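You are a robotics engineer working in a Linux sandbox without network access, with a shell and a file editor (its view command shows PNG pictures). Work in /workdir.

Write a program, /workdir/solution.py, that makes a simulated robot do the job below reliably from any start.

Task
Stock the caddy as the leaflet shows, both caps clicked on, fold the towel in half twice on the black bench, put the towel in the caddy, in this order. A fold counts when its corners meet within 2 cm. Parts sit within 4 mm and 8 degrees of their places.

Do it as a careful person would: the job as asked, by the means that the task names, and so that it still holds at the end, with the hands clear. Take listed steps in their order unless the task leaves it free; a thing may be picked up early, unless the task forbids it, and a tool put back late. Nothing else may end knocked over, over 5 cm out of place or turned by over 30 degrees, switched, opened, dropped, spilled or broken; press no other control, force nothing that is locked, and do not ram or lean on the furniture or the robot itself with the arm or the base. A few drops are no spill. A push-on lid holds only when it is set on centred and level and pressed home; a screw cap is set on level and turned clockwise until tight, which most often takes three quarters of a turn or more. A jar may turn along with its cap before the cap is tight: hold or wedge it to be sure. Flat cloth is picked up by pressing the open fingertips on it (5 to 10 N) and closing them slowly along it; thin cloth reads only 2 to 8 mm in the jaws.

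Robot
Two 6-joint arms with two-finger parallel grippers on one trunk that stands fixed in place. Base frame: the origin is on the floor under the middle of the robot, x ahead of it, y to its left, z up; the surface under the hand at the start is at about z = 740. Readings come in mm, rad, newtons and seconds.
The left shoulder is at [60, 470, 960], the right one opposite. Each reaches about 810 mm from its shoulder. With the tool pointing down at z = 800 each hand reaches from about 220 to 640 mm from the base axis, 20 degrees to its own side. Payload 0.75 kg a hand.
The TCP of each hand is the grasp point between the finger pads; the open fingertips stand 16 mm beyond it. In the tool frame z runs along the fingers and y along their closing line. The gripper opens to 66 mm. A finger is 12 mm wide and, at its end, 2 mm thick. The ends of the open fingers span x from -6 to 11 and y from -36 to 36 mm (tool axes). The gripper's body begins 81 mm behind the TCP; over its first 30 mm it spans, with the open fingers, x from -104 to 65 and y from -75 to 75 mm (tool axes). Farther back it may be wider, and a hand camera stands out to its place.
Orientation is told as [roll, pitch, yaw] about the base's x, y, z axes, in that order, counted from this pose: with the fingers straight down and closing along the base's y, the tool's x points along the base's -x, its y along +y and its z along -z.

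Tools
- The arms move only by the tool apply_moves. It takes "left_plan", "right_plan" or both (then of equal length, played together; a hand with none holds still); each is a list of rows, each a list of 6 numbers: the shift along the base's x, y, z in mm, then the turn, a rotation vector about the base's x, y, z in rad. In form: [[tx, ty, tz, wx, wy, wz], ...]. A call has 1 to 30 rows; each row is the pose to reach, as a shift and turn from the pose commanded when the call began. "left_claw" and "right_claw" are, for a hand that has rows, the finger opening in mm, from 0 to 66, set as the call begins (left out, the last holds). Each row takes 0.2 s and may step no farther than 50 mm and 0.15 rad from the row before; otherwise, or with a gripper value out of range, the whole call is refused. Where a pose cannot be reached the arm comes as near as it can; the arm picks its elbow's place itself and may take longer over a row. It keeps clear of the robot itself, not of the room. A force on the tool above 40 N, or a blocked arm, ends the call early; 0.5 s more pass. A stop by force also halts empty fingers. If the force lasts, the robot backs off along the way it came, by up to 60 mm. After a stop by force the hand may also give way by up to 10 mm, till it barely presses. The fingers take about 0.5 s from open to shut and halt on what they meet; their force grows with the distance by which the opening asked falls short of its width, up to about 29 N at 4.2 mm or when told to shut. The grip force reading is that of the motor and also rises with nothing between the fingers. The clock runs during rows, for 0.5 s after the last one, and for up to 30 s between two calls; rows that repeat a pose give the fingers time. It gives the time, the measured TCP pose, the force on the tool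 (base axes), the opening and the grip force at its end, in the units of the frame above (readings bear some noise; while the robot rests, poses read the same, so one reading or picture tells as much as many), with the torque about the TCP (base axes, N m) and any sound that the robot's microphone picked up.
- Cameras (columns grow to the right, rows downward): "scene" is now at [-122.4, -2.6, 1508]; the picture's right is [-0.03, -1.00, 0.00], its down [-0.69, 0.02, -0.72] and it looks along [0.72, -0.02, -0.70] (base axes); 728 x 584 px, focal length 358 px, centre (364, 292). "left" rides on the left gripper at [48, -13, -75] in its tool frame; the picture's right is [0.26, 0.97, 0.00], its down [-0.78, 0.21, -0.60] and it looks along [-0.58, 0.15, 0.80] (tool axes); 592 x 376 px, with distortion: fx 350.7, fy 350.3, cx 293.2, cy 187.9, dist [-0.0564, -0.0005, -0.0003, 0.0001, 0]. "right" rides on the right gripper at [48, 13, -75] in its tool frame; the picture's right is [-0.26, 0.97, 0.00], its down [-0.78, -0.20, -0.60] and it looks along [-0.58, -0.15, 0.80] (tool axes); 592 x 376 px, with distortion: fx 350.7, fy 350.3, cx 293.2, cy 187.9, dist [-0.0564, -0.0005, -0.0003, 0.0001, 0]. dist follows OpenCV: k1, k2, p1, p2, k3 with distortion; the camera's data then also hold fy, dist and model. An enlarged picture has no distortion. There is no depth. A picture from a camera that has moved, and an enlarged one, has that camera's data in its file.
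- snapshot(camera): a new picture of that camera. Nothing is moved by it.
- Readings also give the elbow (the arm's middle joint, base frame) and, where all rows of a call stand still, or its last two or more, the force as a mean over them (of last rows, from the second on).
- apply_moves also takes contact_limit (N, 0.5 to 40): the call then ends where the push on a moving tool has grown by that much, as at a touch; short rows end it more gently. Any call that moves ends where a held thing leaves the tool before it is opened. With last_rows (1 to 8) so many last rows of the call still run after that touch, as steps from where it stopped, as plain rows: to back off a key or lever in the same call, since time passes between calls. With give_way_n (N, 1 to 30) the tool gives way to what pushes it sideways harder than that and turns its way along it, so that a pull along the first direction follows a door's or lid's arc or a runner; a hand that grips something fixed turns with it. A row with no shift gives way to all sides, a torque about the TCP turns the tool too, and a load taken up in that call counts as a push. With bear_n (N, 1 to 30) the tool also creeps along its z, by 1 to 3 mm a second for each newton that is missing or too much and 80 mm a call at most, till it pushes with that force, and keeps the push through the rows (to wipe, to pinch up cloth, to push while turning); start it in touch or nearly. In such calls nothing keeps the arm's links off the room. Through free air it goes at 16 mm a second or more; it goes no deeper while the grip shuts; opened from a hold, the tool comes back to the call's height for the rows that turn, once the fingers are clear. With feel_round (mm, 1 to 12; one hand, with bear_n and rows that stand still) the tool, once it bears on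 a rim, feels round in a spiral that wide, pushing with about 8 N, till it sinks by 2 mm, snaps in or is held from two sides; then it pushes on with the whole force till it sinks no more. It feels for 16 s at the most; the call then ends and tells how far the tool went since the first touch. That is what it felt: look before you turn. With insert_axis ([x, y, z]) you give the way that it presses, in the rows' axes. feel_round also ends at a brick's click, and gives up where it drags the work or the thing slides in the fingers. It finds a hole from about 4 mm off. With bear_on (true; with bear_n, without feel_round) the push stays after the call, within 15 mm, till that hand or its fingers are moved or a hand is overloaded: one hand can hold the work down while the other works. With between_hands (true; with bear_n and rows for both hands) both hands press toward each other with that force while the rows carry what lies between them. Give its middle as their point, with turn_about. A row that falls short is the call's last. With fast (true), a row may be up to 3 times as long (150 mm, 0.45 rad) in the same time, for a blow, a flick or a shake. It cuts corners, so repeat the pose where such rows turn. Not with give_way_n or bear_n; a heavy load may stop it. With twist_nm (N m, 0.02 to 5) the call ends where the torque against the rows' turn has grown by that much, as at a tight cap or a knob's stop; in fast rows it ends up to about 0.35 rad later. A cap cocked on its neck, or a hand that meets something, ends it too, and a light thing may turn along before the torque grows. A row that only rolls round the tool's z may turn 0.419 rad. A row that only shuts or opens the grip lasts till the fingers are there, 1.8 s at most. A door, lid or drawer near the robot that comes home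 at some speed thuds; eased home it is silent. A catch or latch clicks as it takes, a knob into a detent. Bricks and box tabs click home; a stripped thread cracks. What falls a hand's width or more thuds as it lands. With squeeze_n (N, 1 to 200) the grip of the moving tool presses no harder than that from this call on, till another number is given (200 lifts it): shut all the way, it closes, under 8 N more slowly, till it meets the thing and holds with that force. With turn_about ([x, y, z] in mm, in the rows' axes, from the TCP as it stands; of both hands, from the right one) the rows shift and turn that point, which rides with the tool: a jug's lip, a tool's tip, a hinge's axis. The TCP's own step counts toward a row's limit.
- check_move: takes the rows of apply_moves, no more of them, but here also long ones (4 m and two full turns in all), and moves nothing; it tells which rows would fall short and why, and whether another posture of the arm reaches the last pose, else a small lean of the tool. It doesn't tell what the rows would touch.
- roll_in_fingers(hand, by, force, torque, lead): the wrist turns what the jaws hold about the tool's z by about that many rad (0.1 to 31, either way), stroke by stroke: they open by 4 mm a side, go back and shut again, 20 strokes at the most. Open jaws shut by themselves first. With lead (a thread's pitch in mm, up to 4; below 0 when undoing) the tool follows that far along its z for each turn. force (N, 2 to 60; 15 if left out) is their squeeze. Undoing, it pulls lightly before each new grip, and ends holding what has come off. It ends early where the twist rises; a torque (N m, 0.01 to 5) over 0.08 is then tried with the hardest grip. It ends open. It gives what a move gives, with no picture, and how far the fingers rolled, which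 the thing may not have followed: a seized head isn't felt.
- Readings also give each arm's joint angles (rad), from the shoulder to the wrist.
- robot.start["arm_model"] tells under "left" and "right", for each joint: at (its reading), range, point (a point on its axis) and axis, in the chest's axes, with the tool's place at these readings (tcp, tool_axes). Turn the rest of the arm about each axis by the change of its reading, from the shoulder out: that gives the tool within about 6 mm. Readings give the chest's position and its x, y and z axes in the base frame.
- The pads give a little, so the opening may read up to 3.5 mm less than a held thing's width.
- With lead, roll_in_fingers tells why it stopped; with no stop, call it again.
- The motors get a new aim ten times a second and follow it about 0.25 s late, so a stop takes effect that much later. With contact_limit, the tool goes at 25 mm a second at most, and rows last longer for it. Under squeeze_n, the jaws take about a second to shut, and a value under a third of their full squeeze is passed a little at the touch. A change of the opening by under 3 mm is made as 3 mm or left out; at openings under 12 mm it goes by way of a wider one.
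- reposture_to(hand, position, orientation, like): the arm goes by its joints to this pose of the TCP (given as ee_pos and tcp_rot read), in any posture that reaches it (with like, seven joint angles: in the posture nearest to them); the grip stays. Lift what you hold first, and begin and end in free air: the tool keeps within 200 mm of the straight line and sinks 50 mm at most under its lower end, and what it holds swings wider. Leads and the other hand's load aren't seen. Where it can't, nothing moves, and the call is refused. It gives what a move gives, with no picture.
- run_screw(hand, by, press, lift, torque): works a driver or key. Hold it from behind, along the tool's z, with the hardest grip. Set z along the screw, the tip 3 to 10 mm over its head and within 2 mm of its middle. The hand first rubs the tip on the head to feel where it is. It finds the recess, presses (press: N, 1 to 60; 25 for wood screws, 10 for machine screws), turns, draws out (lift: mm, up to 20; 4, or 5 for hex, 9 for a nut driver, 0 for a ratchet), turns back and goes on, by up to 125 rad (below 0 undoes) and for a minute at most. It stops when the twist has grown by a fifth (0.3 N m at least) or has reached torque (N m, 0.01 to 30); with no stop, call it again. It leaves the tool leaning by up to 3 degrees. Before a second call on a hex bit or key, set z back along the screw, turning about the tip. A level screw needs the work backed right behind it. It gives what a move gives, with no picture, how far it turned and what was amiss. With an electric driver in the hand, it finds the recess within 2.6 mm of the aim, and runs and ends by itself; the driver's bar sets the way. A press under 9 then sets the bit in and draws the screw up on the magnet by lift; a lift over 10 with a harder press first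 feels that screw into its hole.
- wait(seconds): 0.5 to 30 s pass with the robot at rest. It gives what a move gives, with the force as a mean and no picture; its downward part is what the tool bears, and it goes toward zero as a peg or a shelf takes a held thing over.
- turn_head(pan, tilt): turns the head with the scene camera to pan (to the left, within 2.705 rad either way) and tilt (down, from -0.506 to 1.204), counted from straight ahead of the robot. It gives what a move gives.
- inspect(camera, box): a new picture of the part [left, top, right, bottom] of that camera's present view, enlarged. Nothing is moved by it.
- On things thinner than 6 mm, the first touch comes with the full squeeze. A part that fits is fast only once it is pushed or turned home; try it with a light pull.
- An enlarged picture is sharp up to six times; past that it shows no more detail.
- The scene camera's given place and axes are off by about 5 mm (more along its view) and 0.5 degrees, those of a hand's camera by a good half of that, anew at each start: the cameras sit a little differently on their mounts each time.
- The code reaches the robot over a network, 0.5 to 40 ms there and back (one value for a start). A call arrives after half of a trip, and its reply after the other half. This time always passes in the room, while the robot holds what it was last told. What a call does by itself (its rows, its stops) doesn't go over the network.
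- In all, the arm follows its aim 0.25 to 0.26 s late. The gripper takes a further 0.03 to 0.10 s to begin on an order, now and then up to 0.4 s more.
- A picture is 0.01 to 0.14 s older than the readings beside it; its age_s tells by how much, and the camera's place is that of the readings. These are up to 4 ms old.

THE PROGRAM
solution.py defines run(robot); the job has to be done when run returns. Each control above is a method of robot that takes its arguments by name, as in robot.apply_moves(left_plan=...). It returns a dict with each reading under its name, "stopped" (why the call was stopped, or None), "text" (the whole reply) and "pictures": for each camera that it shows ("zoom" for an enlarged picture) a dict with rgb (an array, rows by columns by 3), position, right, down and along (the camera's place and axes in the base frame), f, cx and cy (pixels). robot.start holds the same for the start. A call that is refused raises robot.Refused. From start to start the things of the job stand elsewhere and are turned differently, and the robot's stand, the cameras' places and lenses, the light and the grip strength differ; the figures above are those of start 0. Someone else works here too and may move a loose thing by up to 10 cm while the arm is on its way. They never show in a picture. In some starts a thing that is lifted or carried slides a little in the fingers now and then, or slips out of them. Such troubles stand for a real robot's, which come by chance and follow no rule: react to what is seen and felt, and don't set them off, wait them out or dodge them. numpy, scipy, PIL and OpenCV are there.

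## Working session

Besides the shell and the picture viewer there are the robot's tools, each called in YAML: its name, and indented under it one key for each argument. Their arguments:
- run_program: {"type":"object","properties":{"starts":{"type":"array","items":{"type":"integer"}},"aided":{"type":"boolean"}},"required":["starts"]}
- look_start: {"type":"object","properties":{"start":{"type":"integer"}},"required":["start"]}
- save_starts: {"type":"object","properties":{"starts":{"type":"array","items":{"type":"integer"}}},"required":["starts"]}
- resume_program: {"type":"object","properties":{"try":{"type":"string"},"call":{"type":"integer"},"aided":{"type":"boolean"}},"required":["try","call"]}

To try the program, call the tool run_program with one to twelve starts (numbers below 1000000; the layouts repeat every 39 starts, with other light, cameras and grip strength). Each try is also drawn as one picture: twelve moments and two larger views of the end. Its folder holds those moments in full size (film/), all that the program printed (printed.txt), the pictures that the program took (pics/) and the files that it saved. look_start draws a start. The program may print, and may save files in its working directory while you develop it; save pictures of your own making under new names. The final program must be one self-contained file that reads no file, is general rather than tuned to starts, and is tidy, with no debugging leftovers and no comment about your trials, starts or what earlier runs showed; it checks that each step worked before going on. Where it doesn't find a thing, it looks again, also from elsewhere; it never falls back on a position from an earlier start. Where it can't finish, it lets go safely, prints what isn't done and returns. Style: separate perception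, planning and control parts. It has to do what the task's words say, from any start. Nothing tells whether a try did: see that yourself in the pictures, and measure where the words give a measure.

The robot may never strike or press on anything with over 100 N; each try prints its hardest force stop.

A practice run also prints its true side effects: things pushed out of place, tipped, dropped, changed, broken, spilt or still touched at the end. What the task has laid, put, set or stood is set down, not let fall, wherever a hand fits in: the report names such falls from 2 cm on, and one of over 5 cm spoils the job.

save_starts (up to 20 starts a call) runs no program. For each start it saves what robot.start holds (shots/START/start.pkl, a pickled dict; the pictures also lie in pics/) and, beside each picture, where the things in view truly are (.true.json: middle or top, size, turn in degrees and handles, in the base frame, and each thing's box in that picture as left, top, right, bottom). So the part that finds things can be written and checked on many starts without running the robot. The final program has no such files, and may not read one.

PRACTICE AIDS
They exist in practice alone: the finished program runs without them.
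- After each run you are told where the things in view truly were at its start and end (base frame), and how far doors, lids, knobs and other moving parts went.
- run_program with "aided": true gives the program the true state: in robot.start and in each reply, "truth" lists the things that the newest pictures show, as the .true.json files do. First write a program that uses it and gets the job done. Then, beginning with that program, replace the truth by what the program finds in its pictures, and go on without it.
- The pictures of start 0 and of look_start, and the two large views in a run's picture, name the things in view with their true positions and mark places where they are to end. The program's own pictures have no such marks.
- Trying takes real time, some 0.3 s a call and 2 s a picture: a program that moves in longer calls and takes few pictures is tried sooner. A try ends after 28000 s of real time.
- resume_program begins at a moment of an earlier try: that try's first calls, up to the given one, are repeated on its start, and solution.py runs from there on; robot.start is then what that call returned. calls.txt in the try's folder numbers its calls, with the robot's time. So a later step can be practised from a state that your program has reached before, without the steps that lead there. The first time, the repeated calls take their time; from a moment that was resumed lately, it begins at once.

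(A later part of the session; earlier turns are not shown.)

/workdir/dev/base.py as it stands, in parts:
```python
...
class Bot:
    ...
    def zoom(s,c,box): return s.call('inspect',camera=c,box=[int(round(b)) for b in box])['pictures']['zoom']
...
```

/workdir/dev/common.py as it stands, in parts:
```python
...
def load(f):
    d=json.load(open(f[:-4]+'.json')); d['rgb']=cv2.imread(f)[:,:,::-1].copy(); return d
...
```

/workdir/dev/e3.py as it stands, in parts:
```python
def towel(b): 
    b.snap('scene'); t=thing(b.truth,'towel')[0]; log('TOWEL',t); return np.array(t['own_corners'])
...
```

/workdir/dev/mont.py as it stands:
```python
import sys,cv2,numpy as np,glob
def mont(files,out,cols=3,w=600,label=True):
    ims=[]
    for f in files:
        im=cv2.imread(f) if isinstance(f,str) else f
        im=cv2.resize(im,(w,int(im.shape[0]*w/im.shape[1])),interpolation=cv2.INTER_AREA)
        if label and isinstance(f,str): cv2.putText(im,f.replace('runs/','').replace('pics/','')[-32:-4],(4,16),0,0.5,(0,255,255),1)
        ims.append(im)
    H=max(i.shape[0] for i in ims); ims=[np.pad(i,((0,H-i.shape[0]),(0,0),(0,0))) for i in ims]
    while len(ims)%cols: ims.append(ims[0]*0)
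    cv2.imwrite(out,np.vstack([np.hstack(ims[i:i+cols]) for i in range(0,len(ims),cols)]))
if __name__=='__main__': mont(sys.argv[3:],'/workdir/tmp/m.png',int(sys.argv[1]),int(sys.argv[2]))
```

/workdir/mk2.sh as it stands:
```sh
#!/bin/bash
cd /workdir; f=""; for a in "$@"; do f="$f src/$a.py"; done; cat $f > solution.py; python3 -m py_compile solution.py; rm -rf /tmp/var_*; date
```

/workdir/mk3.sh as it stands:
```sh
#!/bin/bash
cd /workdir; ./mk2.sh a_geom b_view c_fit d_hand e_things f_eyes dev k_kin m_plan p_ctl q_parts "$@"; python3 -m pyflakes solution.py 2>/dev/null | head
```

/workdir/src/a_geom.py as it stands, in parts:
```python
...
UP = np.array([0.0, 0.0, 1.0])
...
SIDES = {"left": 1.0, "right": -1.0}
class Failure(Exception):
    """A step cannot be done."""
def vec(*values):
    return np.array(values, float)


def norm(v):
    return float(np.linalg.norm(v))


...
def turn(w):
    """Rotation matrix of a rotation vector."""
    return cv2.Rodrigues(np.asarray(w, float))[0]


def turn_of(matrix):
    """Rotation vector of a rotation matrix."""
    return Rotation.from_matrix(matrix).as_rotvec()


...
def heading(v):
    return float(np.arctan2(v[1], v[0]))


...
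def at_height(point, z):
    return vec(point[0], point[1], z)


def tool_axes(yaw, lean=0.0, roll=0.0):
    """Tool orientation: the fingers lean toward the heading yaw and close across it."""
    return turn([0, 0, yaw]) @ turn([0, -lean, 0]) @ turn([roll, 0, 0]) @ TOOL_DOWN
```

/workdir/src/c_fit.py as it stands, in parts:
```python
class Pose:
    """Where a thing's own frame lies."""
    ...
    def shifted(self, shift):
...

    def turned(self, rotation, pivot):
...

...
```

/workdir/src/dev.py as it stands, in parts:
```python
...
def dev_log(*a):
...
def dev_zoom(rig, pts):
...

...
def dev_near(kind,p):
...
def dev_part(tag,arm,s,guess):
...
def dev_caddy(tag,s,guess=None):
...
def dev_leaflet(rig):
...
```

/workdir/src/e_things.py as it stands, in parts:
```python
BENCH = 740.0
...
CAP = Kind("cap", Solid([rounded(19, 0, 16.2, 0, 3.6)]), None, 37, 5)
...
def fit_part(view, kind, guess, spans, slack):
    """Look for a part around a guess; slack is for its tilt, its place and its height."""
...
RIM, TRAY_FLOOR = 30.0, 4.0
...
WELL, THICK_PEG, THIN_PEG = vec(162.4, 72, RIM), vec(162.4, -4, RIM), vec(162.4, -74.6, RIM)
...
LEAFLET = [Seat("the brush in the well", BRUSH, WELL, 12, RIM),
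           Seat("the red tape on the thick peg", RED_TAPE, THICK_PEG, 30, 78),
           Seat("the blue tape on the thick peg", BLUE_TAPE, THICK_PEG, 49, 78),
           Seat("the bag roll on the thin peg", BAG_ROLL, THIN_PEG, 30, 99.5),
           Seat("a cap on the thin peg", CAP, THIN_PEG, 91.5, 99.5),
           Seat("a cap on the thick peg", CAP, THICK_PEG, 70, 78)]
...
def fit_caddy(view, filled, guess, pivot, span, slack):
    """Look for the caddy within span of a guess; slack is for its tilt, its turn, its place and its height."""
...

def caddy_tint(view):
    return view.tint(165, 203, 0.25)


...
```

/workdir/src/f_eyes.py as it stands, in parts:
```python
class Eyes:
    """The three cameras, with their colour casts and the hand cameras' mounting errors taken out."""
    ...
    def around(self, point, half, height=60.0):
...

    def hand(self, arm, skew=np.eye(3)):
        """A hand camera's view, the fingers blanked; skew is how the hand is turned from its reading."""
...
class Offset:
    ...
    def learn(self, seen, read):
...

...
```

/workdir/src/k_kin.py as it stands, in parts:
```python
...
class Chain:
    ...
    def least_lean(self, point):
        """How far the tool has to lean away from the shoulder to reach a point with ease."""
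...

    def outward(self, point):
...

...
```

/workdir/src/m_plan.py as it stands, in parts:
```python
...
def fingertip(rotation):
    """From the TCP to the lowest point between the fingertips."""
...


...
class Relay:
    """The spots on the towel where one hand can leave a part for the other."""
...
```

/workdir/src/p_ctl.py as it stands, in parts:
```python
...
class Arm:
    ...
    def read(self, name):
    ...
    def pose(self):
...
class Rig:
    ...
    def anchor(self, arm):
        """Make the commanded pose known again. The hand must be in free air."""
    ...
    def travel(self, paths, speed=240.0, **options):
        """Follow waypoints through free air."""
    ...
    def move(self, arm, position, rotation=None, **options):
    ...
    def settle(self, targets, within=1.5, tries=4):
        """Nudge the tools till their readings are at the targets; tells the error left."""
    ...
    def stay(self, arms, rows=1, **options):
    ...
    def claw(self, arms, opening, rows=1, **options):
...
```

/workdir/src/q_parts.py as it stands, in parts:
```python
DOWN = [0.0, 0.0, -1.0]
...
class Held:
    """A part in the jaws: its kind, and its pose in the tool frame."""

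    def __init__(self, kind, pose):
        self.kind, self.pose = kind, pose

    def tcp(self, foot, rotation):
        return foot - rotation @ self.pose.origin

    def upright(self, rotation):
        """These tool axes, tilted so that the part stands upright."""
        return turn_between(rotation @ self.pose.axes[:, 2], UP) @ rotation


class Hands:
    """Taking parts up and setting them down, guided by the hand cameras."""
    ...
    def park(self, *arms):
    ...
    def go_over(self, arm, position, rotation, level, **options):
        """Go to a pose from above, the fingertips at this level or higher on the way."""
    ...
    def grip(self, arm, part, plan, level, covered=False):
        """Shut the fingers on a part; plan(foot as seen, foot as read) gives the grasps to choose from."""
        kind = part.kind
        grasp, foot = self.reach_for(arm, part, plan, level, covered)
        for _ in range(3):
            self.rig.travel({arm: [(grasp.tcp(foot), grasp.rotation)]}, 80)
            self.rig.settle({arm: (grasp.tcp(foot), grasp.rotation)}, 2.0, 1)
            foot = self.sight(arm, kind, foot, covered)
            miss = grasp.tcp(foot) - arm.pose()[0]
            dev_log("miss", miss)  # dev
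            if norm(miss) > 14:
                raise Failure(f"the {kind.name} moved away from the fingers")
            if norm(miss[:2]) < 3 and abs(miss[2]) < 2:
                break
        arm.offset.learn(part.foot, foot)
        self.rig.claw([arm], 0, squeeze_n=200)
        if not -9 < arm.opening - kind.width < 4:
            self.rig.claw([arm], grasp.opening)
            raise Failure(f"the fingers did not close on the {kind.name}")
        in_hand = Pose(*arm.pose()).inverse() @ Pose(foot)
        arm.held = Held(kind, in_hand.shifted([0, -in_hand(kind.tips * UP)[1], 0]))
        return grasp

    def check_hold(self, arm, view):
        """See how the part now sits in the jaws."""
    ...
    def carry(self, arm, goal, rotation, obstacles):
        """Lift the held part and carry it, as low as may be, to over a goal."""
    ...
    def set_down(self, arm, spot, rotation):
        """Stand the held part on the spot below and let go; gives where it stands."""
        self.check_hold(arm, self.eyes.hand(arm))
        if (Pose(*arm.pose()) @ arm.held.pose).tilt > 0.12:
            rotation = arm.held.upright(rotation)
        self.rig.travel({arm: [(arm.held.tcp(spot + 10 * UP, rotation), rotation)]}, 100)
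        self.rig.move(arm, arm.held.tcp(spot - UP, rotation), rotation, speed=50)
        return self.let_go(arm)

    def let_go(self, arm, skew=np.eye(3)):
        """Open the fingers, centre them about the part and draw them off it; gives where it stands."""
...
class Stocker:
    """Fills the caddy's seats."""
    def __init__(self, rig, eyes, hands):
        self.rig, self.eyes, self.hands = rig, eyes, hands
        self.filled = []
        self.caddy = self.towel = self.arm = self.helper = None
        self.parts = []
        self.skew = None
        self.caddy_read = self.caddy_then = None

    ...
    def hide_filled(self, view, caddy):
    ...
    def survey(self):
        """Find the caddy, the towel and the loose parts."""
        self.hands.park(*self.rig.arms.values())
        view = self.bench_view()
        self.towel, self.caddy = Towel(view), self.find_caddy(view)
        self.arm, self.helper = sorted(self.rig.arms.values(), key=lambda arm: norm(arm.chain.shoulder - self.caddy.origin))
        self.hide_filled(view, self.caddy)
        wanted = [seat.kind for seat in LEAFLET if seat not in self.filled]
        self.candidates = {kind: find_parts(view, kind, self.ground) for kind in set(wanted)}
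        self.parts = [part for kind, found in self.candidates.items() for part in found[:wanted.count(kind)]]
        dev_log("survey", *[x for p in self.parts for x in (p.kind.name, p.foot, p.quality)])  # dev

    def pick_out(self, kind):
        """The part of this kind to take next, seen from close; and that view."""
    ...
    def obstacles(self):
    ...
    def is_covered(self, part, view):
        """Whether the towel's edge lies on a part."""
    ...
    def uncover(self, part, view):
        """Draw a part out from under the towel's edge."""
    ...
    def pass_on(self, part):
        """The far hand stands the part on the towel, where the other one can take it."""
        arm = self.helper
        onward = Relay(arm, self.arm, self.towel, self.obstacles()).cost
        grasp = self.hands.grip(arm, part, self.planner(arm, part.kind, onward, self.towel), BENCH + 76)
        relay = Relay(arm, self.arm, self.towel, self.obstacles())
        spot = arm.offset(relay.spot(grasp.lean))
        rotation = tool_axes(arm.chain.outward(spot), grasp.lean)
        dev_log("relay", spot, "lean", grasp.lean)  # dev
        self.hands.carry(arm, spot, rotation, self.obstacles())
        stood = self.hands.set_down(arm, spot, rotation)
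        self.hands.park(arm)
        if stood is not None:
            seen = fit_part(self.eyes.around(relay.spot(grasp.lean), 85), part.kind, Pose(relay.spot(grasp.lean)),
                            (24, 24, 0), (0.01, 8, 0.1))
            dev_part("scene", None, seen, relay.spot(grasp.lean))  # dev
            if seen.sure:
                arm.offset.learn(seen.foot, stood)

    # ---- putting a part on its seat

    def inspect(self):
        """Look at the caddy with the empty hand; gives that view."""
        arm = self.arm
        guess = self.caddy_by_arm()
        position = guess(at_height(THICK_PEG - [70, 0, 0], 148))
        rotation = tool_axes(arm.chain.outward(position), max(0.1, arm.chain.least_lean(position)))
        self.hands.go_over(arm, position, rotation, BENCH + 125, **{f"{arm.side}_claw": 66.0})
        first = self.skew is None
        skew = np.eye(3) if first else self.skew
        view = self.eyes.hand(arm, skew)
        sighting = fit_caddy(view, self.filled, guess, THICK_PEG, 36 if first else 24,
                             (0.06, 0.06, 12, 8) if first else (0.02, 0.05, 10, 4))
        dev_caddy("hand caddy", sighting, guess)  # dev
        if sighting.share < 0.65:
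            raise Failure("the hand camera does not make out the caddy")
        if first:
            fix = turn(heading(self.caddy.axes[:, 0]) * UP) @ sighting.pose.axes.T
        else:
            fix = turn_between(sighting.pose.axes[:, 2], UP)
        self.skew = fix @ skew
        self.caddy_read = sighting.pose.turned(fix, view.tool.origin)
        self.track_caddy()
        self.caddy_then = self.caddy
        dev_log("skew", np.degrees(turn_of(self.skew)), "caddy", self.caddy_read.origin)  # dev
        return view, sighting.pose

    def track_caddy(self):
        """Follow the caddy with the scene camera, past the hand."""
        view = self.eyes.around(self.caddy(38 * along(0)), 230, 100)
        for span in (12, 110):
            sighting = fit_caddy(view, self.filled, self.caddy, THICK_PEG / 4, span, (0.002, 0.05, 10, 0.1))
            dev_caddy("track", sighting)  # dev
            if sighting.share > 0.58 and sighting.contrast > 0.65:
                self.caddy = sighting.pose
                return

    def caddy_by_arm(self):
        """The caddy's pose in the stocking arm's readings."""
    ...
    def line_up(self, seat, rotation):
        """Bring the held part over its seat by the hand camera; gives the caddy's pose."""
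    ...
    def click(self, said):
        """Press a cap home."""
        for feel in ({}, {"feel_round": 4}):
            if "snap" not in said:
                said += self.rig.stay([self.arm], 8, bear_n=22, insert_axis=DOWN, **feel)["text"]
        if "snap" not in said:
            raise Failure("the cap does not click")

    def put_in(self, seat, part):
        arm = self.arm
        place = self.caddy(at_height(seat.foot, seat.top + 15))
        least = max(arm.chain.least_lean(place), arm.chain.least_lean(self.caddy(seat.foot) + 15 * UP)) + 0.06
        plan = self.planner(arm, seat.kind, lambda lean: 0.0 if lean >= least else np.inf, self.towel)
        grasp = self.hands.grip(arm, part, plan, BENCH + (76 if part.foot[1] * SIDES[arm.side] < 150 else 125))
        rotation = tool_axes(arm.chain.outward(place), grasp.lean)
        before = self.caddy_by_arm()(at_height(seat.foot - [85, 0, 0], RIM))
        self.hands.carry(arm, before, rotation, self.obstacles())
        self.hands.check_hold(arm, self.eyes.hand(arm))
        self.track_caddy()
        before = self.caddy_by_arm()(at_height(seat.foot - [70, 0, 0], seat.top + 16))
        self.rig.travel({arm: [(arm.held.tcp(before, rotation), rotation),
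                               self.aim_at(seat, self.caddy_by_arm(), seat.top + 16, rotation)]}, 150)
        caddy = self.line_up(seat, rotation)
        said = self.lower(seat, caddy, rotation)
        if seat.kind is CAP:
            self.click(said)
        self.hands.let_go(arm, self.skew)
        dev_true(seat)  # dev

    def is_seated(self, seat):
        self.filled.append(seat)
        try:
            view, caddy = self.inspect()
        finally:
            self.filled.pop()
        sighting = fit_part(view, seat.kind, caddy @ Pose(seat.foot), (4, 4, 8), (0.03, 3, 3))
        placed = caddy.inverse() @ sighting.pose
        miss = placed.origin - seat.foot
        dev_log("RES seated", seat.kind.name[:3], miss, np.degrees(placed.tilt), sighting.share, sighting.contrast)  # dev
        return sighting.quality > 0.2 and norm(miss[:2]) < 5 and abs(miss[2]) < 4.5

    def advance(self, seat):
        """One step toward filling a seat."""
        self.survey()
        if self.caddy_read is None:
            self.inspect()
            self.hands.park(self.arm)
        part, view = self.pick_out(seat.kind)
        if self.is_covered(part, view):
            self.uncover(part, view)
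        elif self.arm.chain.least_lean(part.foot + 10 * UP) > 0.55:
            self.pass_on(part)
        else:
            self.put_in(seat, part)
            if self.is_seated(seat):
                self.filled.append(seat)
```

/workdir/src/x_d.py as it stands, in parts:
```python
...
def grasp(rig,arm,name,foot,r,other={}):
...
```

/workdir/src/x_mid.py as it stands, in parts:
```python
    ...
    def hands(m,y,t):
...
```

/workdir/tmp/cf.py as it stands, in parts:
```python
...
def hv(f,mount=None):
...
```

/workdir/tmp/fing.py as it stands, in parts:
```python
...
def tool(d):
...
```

View /workdir/tmp/m.png

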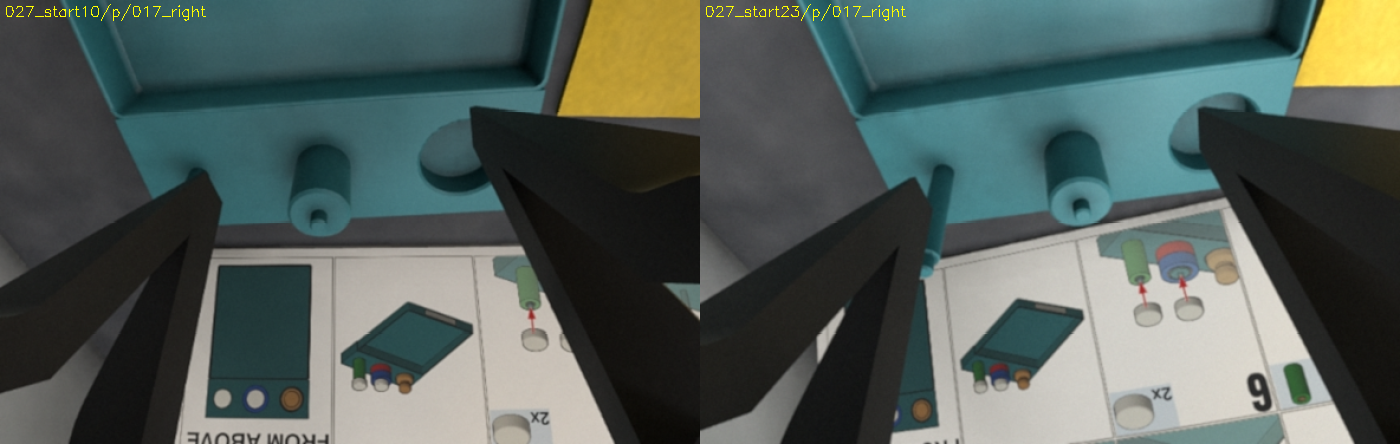

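```bash
cd /workdir; for s in 13 2 32; do grep -B3 -A2 -iE "left the" runs/024_start$s/log.txt | cut -c1-230 | head -14; echo; done
cat > tmp/cf2.py <<'E'
exec(open('tmp/cf.py').read().split("if __name__")[0])
for f in ['runs/027_start10/p/017_right.png','runs/027_start23/p/017_right.png']+sorted(glob.glob('runs/026_*/p/011_right.png')):
    v=hv(f); st=f.split('/p/')[0]
    import itertools
    T=[t for t in json.load(open(sorted(glob.glob(st+'/p/*zoom.json'))[0]))['truth']+v.d['truth'] if t['name']=='caddy' and 'top' in t][0]
    g=Pose([T['top'][0]+9,T['top'][1]-11,740],turn(np.radians(T['yaw']+90)*UP)); t0=time.time(); out=[]
    for y in (-.06,-.03,0,.03,.06):
        s=fit_caddy(v,[],g.turned(turn(y*UP),v.tool.origin),THICK_PEG,36,(.06,.06,12,8))
        s=fit_caddy(v,[],s.pose,THICK_PEG,4,(.06,.06,12,8)); out.append(s)
    b=max(out,key=lambda s:s.share)
    print(f[5:17],[round(s.share,2) for s in out],b.pose(THICK_PEG)-Pose([*T['top'][:2],740],g.axes)(THICK_PEG),np.degrees(turn_of(b.pose.axes@g.axes.T)),b.seen,round(time.time()-t0,1))
E
python3 tmp/cf2.py
```

```text
 # 78 97.1 apply R [345.9, -10.1, 764.0] F [6.5, 11.0, 0.5] op 51.6 {'right_claw': 0.0} 
PIC 79 right red tape roll shut
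RES g r red [-0.75, -0.7, -1.4] [0.15, 0.8, -1.6] [0.85, 0.2, -1.5] 51.6
 # 80 99.7 apply R [392.2, -190.9, 824.2] F [1.6, 1.1, 0.4] op 0.0  ['stopped in row 8 (right hand): the held thing left the tool; the commanded pose is now the measured one']
PIC 81 right red tape roll view
RES lost


027_start10/ [0.88, 0.88, 0.89, 0.46, 0.42] [0.25 0.49 3.18] [ 2.56  0.19 -2.78] 234 0.6
027_start23/ [0.44, 0.43, 0.85, 0.84, 0.84] [-3.26  0.03 -2.77] [-1.28  2.23  2.93] 280 0.7
026_start14/ [0.94, 0.94, 0.94, 0.94, 0.94] [-0.49  0.09  0.82] [0.11 0.7  0.44] 297 0.7
026_start18/ [0.59, 0.47, 0.46, 0.55, 0.92] [-0.51 -4.42 -1.12] [-4.8   1.25  4.27] 313 0.7
026_start29/ [0.91, 0.91, 0.91, 0.49, 0.52] [-0.26  7.11  1.35] [ 4.5   0.47 -0.07] 293 0.7
026_start3/p [0.54, 0.6, 0.91, 0.92, 0.92] [0.25 3.33 1.35] [-0.44  0.51  2.78] 305 0.7
026_start32/ [0.91, 0.53, 0.46, 0.44, 0.44] [-6.02 -2.33 -3.67] [ 2.55  3.19 -4.29] 277 0.7
026_start34/ [0.54, 0.55, 0.92, 0.92, 0.92] [-1.63  1.42 -0.32] [-1.52  1.44  3.17] 307 0.7
026_start35/ [0.51, 0.59, 0.92, 0.92, 0.92] [-1.65  1.46 -0.65] [-1.05  1.54  3.3 ] 304 0.7
026_start38/ [0.92, 0.93, 0.92, 0.58, 0.58] [-3.46 -1.07 -1.63] [ 2.08  2.15 -2.64] 272 0.7
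026_start5/p [0.92, 0.92, 0.92, 0.92, 0.92] [-2.83 -1.1  -1.56] [ 0.52  1.91 -0.39] 298 0.7
026_start6/p [0.93, 0.93, 0.93, 0.94, 0.93] [-2.43  2.06 -1.7 ] [0.87 1.95 1.72] 299 0.7
026_start7/p [0.93, 0.93, 0.94, 0.42, 0.46] [-0.86  5.49  1.17] [ 3.36  0.75 -0.17] 296 0.7
026_start8/p [0.5, 0.91, 0.91, 0.91, 0.91] [2.59 5.17 3.35] [-0.14 -0.92  3.66] 306 0.7
```

```bash
cd /workdir; ls runs/023_start296/p | grep png | tr '\n' ' '; grep -E "^RES" runs/023_start296/log.txt; f=$(ls runs/023_start296/p/*zoom.png); r=$(ls runs/023_start296/p/*right.png); python3 dev/mont.py 3 620 $f $r $(ls runs/023_start452/p/*zoom.png | tail -1)
```

```text
003_scene.png 009_scene.png 016_scene.png 033_scene.png 034_zoom.png 042_scene.png 044_scene.png 046_scene.png 049_scene.png 050_zoom.png 058_right.png 063_scene.png 064_zoom.png 068_scene.png 072_scene.png 073_zoom.png RES [25, 20] [16, 6, [80, 4], 12, 30] [55, 54, 15, 12, 22, ['press', -10, 40]]
RES pinch [[0.0, -0.0, -8.0], [4.0, 2.0, -10.0]] [[2.0, -4.0, -1.0], [1.0, 4.0, -0.0]] op [4.0, 3.9]
RES F1 [5.0, -11.0] [8.0, -9.0]
RES g [1.0, -1.0, 1.0] [1.0, -16.0, 1.0] op 27.1 7.6
RES F2 20 [[-1.0, 8.0], [8.0, -10.0], [5.0, -8.0]] mv [[1.0, 10.0], [0.0, 0.0], [-1.0, -4.0], [0.0, 0.0]] err [-2.0, 1.0, -3.0]
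RES g [1.0, -0.0, 0.0] [6.0, 23.0, -1.0] op 41.2 13.3
RES hang 11.2 [14.0, -20.0, 5.0, 29.0]
RES t0 20 [[17.0, -7.0, 40.0], [-2.0, -12.0, 7.0], [-2.0, -10.0, 28.0]]
RES tray 20 [-86.0, -57.0, 6.0] [[18.0, -7.0, 38.0], [-1.0, -12.0, 7.0], [-2.0, -10.0, 25.0]]
```

View /workdir/tmp/m.png

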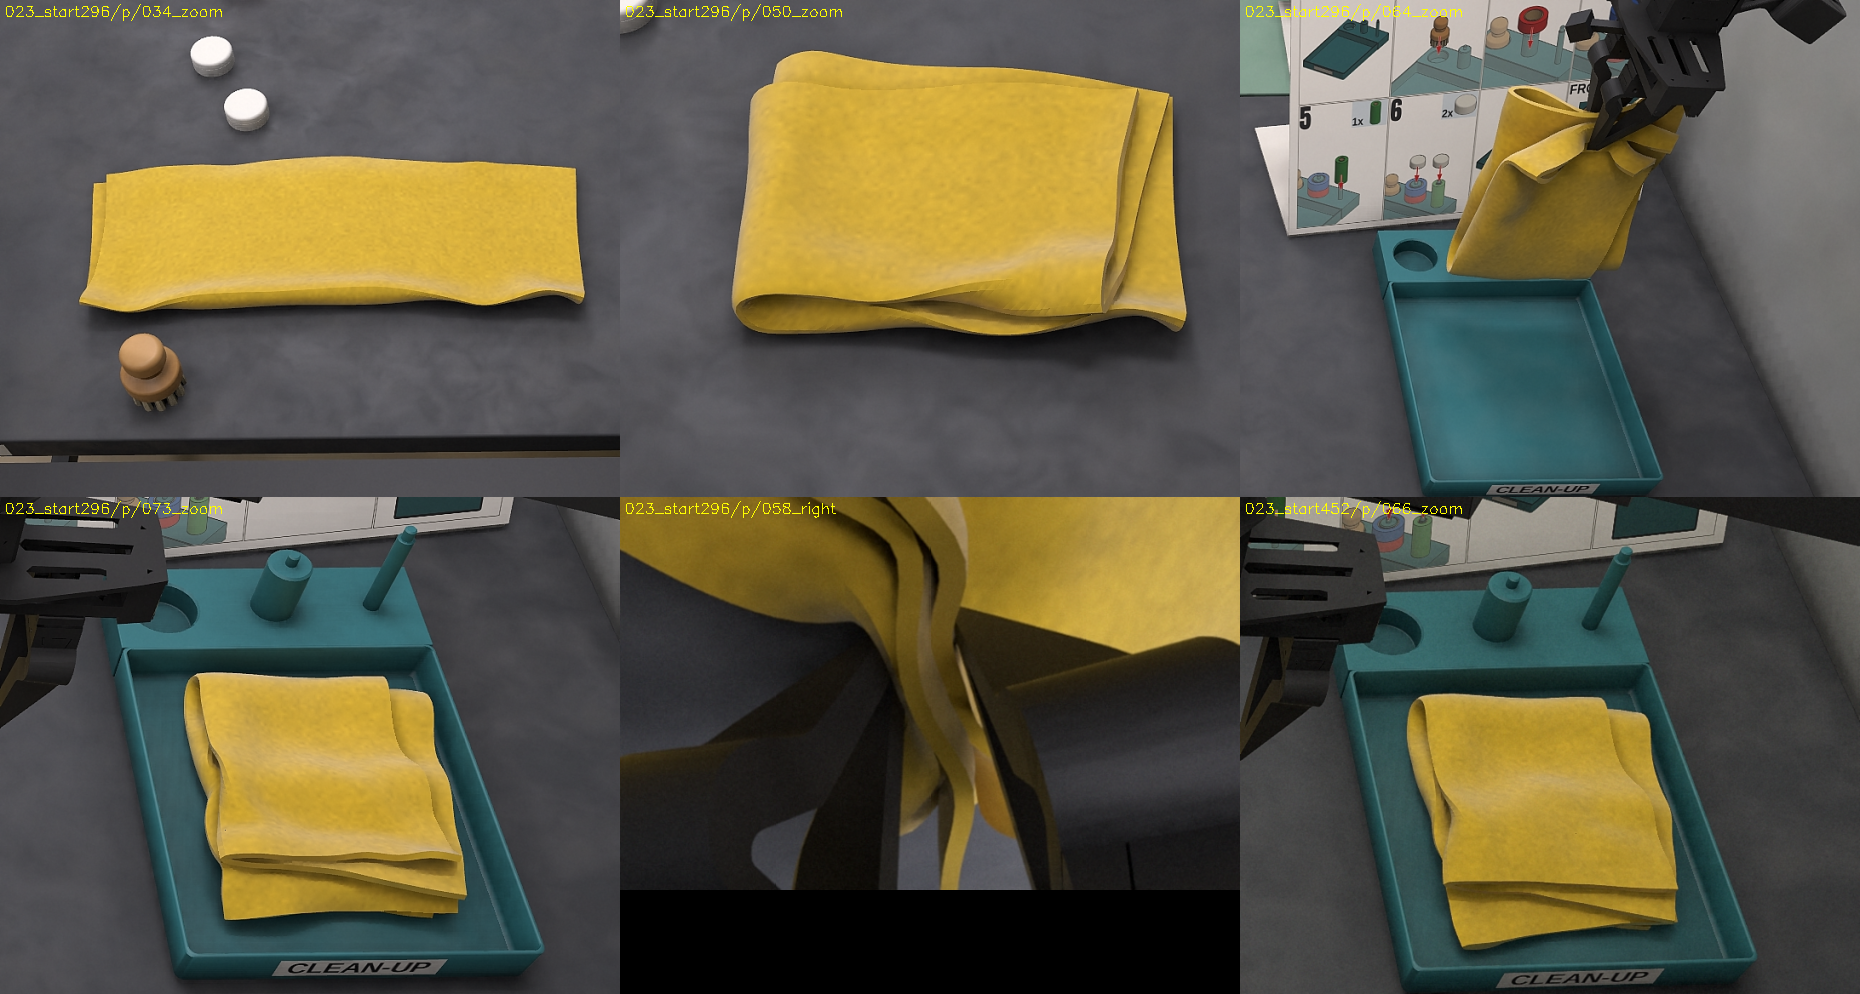

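```bash
cd /workdir; python3 - <<'E'
import re
s=open('src/q_parts.py').read()
def rep(a,b):
    global s
    assert s.count(a)==1,(s.count(a),a)
    s=s.replace(a,b)
rep('''    """A part in the jaws: its kind, and its pose in the tool frame."""

    def __init__(self, kind, pose):
        self.kind, self.pose = kind, pose
''','''    """A part in the jaws: its kind, its pose in the tool frame, and how much too high the arm read it."""

    def __init__(self, kind, pose, bias):
        self.kind, self.pose, self.bias = kind, pose, bias
''')
rep('''        arm.offset.learn(part.foot, foot)
''','''        if abs(grasp.lean) < 0.35:
            arm.offset.learn(part.foot, foot)
''')
rep('''in_hand.shifted([0, -in_hand(kind.tips * UP)[1], 0]))''','''in_hand.shifted([0, -in_hand(kind.tips * UP)[1], 0]), foot[2] - part.foot[2])''')
rep('''        """Stand the held part on the spot below and let go; gives where it stands."""
        self.check_hold(arm, self.eyes.hand(arm))
        if (Pose(*arm.pose()) @ arm.held.pose).tilt > 0.12:
            rotation = arm.held.upright(rotation)
        self.rig.travel({arm: [(arm.held.tcp(spot + 10 * UP, rotation), rotation)]}, 100)
        self.rig.move(arm, arm.held.tcp(spot - UP, rotation), rotation, speed=50)
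        return self.let_go(arm)
''','''        """Stand the held part on the spot below, without pressing on it, and let go; gives where it stands."""
        held = arm.held
        self.check_hold(arm, self.eyes.hand(arm))
        if (Pose(*arm.pose()) @ held.pose).tilt > 0.12:
            rotation = held.upright(rotation)
        gap = 2.5 if held.kind.solid.height > 30 else 5.0
        for rise, speed in ((gap + 7, 100), (gap, 40)):
            self.rig.travel({arm: [(held.tcp(spot + (held.bias + rise) * UP, rotation), rotation)]}, speed)
        dev_log("drop from", dev_near(held.kind, spot))  # dev
        return self.let_go(arm)
''')
rep('''        spot = arm.offset(relay.spot(grasp.lean))
        rotation = tool_axes(arm.chain.outward(spot), grasp.lean)
        dev_log("relay", spot, "lean", grasp.lean)  # dev
        self.hands.carry(arm, spot, rotation, self.obstacles())
        stood = self.hands.set_down(arm, spot, rotation)
        self.hands.park(arm)
        if stood is not None:
            seen = fit_part(self.eyes.around(relay.spot(grasp.lean), 85), part.kind, Pose(relay.spot(grasp.lean)),
                            (24, 24, 0), (0.01, 8, 0.1))
            dev_part("scene", None, seen, relay.spot(grasp.lean))  # dev
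            if seen.sure:
                arm.offset.learn(seen.foot, stood)
''','''        spot = relay.spot(grasp.lean)
        goal = at_height(arm.offset(spot), spot[2])
        rotation = tool_axes(arm.chain.outward(goal), grasp.lean)
        dev_log("relay", goal, "lean", grasp.lean)  # dev
        self.hands.carry(arm, goal, rotation, self.obstacles())
        stood = self.hands.set_down(arm, goal, rotation)
        self.hands.park(arm)
        if stood is not None and abs(grasp.lean) < 0.35:
            seen = fit_part(self.eyes.around(spot, 85), part.kind, Pose(spot), (24, 24, 0), (0.01, 8, 0.1))
            dev_part("scene", None, seen, spot)  # dev
            if seen.sure:
                arm.offset.learn(seen.foot, stood)
''')
a=s.index('    def inspect(self):'); b=s.index('    def track_caddy(self):')
s=s[:a]+'''    def inspect(self):
        """Look at the caddy with the empty hand, to learn how that hand is turned and where it reads the caddy."""
        arm = self.arm
        guess = self.caddy_by_arm()
        for back, height in ((70, 148), (45, 175), (100, 165)):
            position = guess(at_height(THICK_PEG - [back, 0, 0], height))
            rotation = tool_axes(arm.chain.outward(position), max(0.1, arm.chain.least_lean(position)))
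            self.hands.go_over(arm, position, rotation, BENCH + 125, **{f"{arm.side}_claw": 66.0})
            view = self.eyes.hand(arm)
            sighting = refit_caddy(view, self.filled, guess)
            dev_caddy("hand caddy", sighting, guess)  # dev
            if sighting.share > 0.72:
                break
        else:
            raise Failure("the hand camera does not make out the caddy")
        self.skew = turn(heading(self.caddy.axes[:, 0]) * UP) @ sighting.pose.axes.T
        self.caddy_read, self.caddy_then = sighting.pose.turned(self.skew, view.tool.origin), self.caddy
        arm.offset.learn(self.caddy.origin, self.caddy_read.origin)
        dev_log("skew", np.degrees(turn_of(self.skew)), "caddy", self.caddy_read.origin)  # dev
        self.hands.park(arm)

'''+s[b:]
rep('''            said += self.rig.stay([self.arm], 8, bear_n=22, insert_axis=DOWN, **feel)["text"]
''','''            said += self.rig.stay([self.arm], 8, bear_n=22, insert_axis=DOWN, **feel)["text"]
''') if False else None
rep('''        if "snap" not in said:
            raise Failure("the cap does not click")
''','''        if "snap" not in said:
            raise Failure("the cap does not click")

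    def press_home(self, seat):
        """Press a cap that lies on its stud with the shut fingers."""
        arm = self.arm
        top = self.caddy_by_arm()(seat.foot + CAP.solid.height * UP)
        rotation = tool_axes(arm.chain.outward(top), max(0.0, arm.chain.least_lean(top + 30 * UP)))
        over = top - fingertip(rotation) + 10 * UP
        self.hands.go_over(arm, over, rotation, BENCH + 135, **{f"{arm.side}_claw": 0.0})
        self.rig.settle({arm: (over, rotation)})
        self.rig.stay([arm], 12, bear_n=22, insert_axis=DOWN)
        self.hands.park(arm)
''')
rep('''        if seat.kind is CAP:
            self.click(said)
''','''        if seat.kind is CAP:
            self.click(said)
            self.clicked.add(seat)
''')
rep('''        self.filled = []
''','''        self.filled, self.tried, self.clicked = [], set(), set()
''')
rep('''        caddy = self.line_up(seat, rotation)
''','''        self.tried.add(seat)
        caddy = self.line_up(seat, rotation)
''')
a=s.index('    def is_seated(self, seat):')
s=s[:a]+'''    def is_seated(self, seat):
        foot = self.caddy(seat.foot)
        sighting = fit_part(self.eyes.around(foot, 70, 80), seat.kind, Pose(foot), (2, 2, 10), (0.03, 1.5, 4))
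        miss = sighting.foot - foot
        dev_log("RES seated", seat.kind.name[:3], miss, np.degrees(sighting.pose.tilt), sighting.share, sighting.contrast)  # dev
        return sighting.quality > 0.2 and norm(miss[:2]) < 6 and abs(miss[2]) < 6

    def put_aside(self, arm):
        """Stand a part that is still held where it can be taken again."""
        if arm.opening < arm.held.kind.width - 12:
            arm.held = None
            return
        position, rotation = arm.pose()
        lean = float(np.arccos(-rotation[2, 2]))
        if arm is self.arm and norm((position - self.caddy(THICK_PEG))[:2]) < 160:
            spot = self.caddy(vec(20, 0, TRAY_FLOOR))
            self.caddy_read = None
        else:
            spot = Relay(arm, self.arm, self.towel, self.obstacles()).spot(lean)
        goal = at_height(arm.offset(spot), spot[2])
        rotation = tool_axes(arm.chain.outward(goal), lean)
        self.hands.carry(arm, goal, rotation, self.obstacles())
        self.hands.set_down(arm, goal, rotation)

    def advance(self, seat):
        """One step toward filling a seat."""
        self.survey()
        if self.caddy_read is None:
            self.inspect()
        if seat in self.tried and self.is_seated(seat):
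            if seat.kind is CAP and seat not in self.clicked:
                self.press_home(seat)
                self.clicked.add(seat)
            else:
                self.filled.append(seat)
            return
        self.clicked.discard(seat)
        part, view = self.pick_out(seat.kind)
        if self.is_covered(part, view):
            self.uncover(part, view)
        elif self.arm.chain.least_lean(part.foot + 10 * UP) > 0.55:
            self.pass_on(part)
        else:
            self.put_in(seat, part)
'''
rep('''        self.hide_filled(view, self.caddy)
''','''        self.hide_filled(view, self.caddy)
''')
open('src/q_parts.py','w').write(s)

s=open('src/e_things.py').read()
rep('''def caddy_tint(view):''','''def refit_caddy(view, filled, guess):
    """Find the caddy in a view whose camera may be turned by some degrees."""
    slack = (0.06, 0.06, 12, 8)
    poses = [fit_caddy(view, filled, guess.turned(turn(yaw * UP), view.eye), THICK_PEG, 36, slack).pose
             for yaw in np.linspace(-0.12, 0.12, 9)]
    return max((fit_caddy(view, filled, pose, THICK_PEG, 4, slack) for pose in poses), key=lambda found: found.share)


def caddy_tint(view):''')
open('src/e_things.py','w').write(s)
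E
cat > src/x_p.py <<'E'
def run(robot):
  try:
    rig=Rig(robot); eyes=Eyes(rig); hands=Hands(rig,eyes); st=Stocker(rig,eyes,hands)
    for a in rig.arms.values(): rig.anchor(a)
    st.survey(); dev_leaflet(rig)
    for a in rig.arms.values():
        p=st.towel.middle+st.towel.left*SIDES[a.side]*90-st.towel.ahead*60+130*UP
        rig.travel({a:[(p,tool_axes(a.chain.outward(p)*.5,max(0,a.chain.least_lean(p)+.1)))]}); eyes.hand(a); hands.park(a)
    fails=0
    for seat in LEAFLET:
        for k in range(9):
            if seat in st.filled or fails>5: break
            try: st.advance(seat)
            except Failure as e:
                fails+=1; dev_log('RES FAIL',rig.calls,seat.kind.name[:3],str(e)[:70]); dev_zoom(rig,[[200,550,740],[200,-550,740],[800,550,800],[800,-550,800]])
                for a in rig.arms.values():
                    if a.held: st.put_aside(a)
                    if a.opening<15: rig.claw([a],50)
    st.survey(); dev_log('RES done',len(st.filled),rig.readings['time_s'],st.towel.length,st.towel.width)
  except Exception:
    import traceback; dev_log('RES ERR',traceback.format_exc()[-700:])
E
./mk3.sh x_p
```

```text
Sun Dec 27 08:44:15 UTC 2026
```

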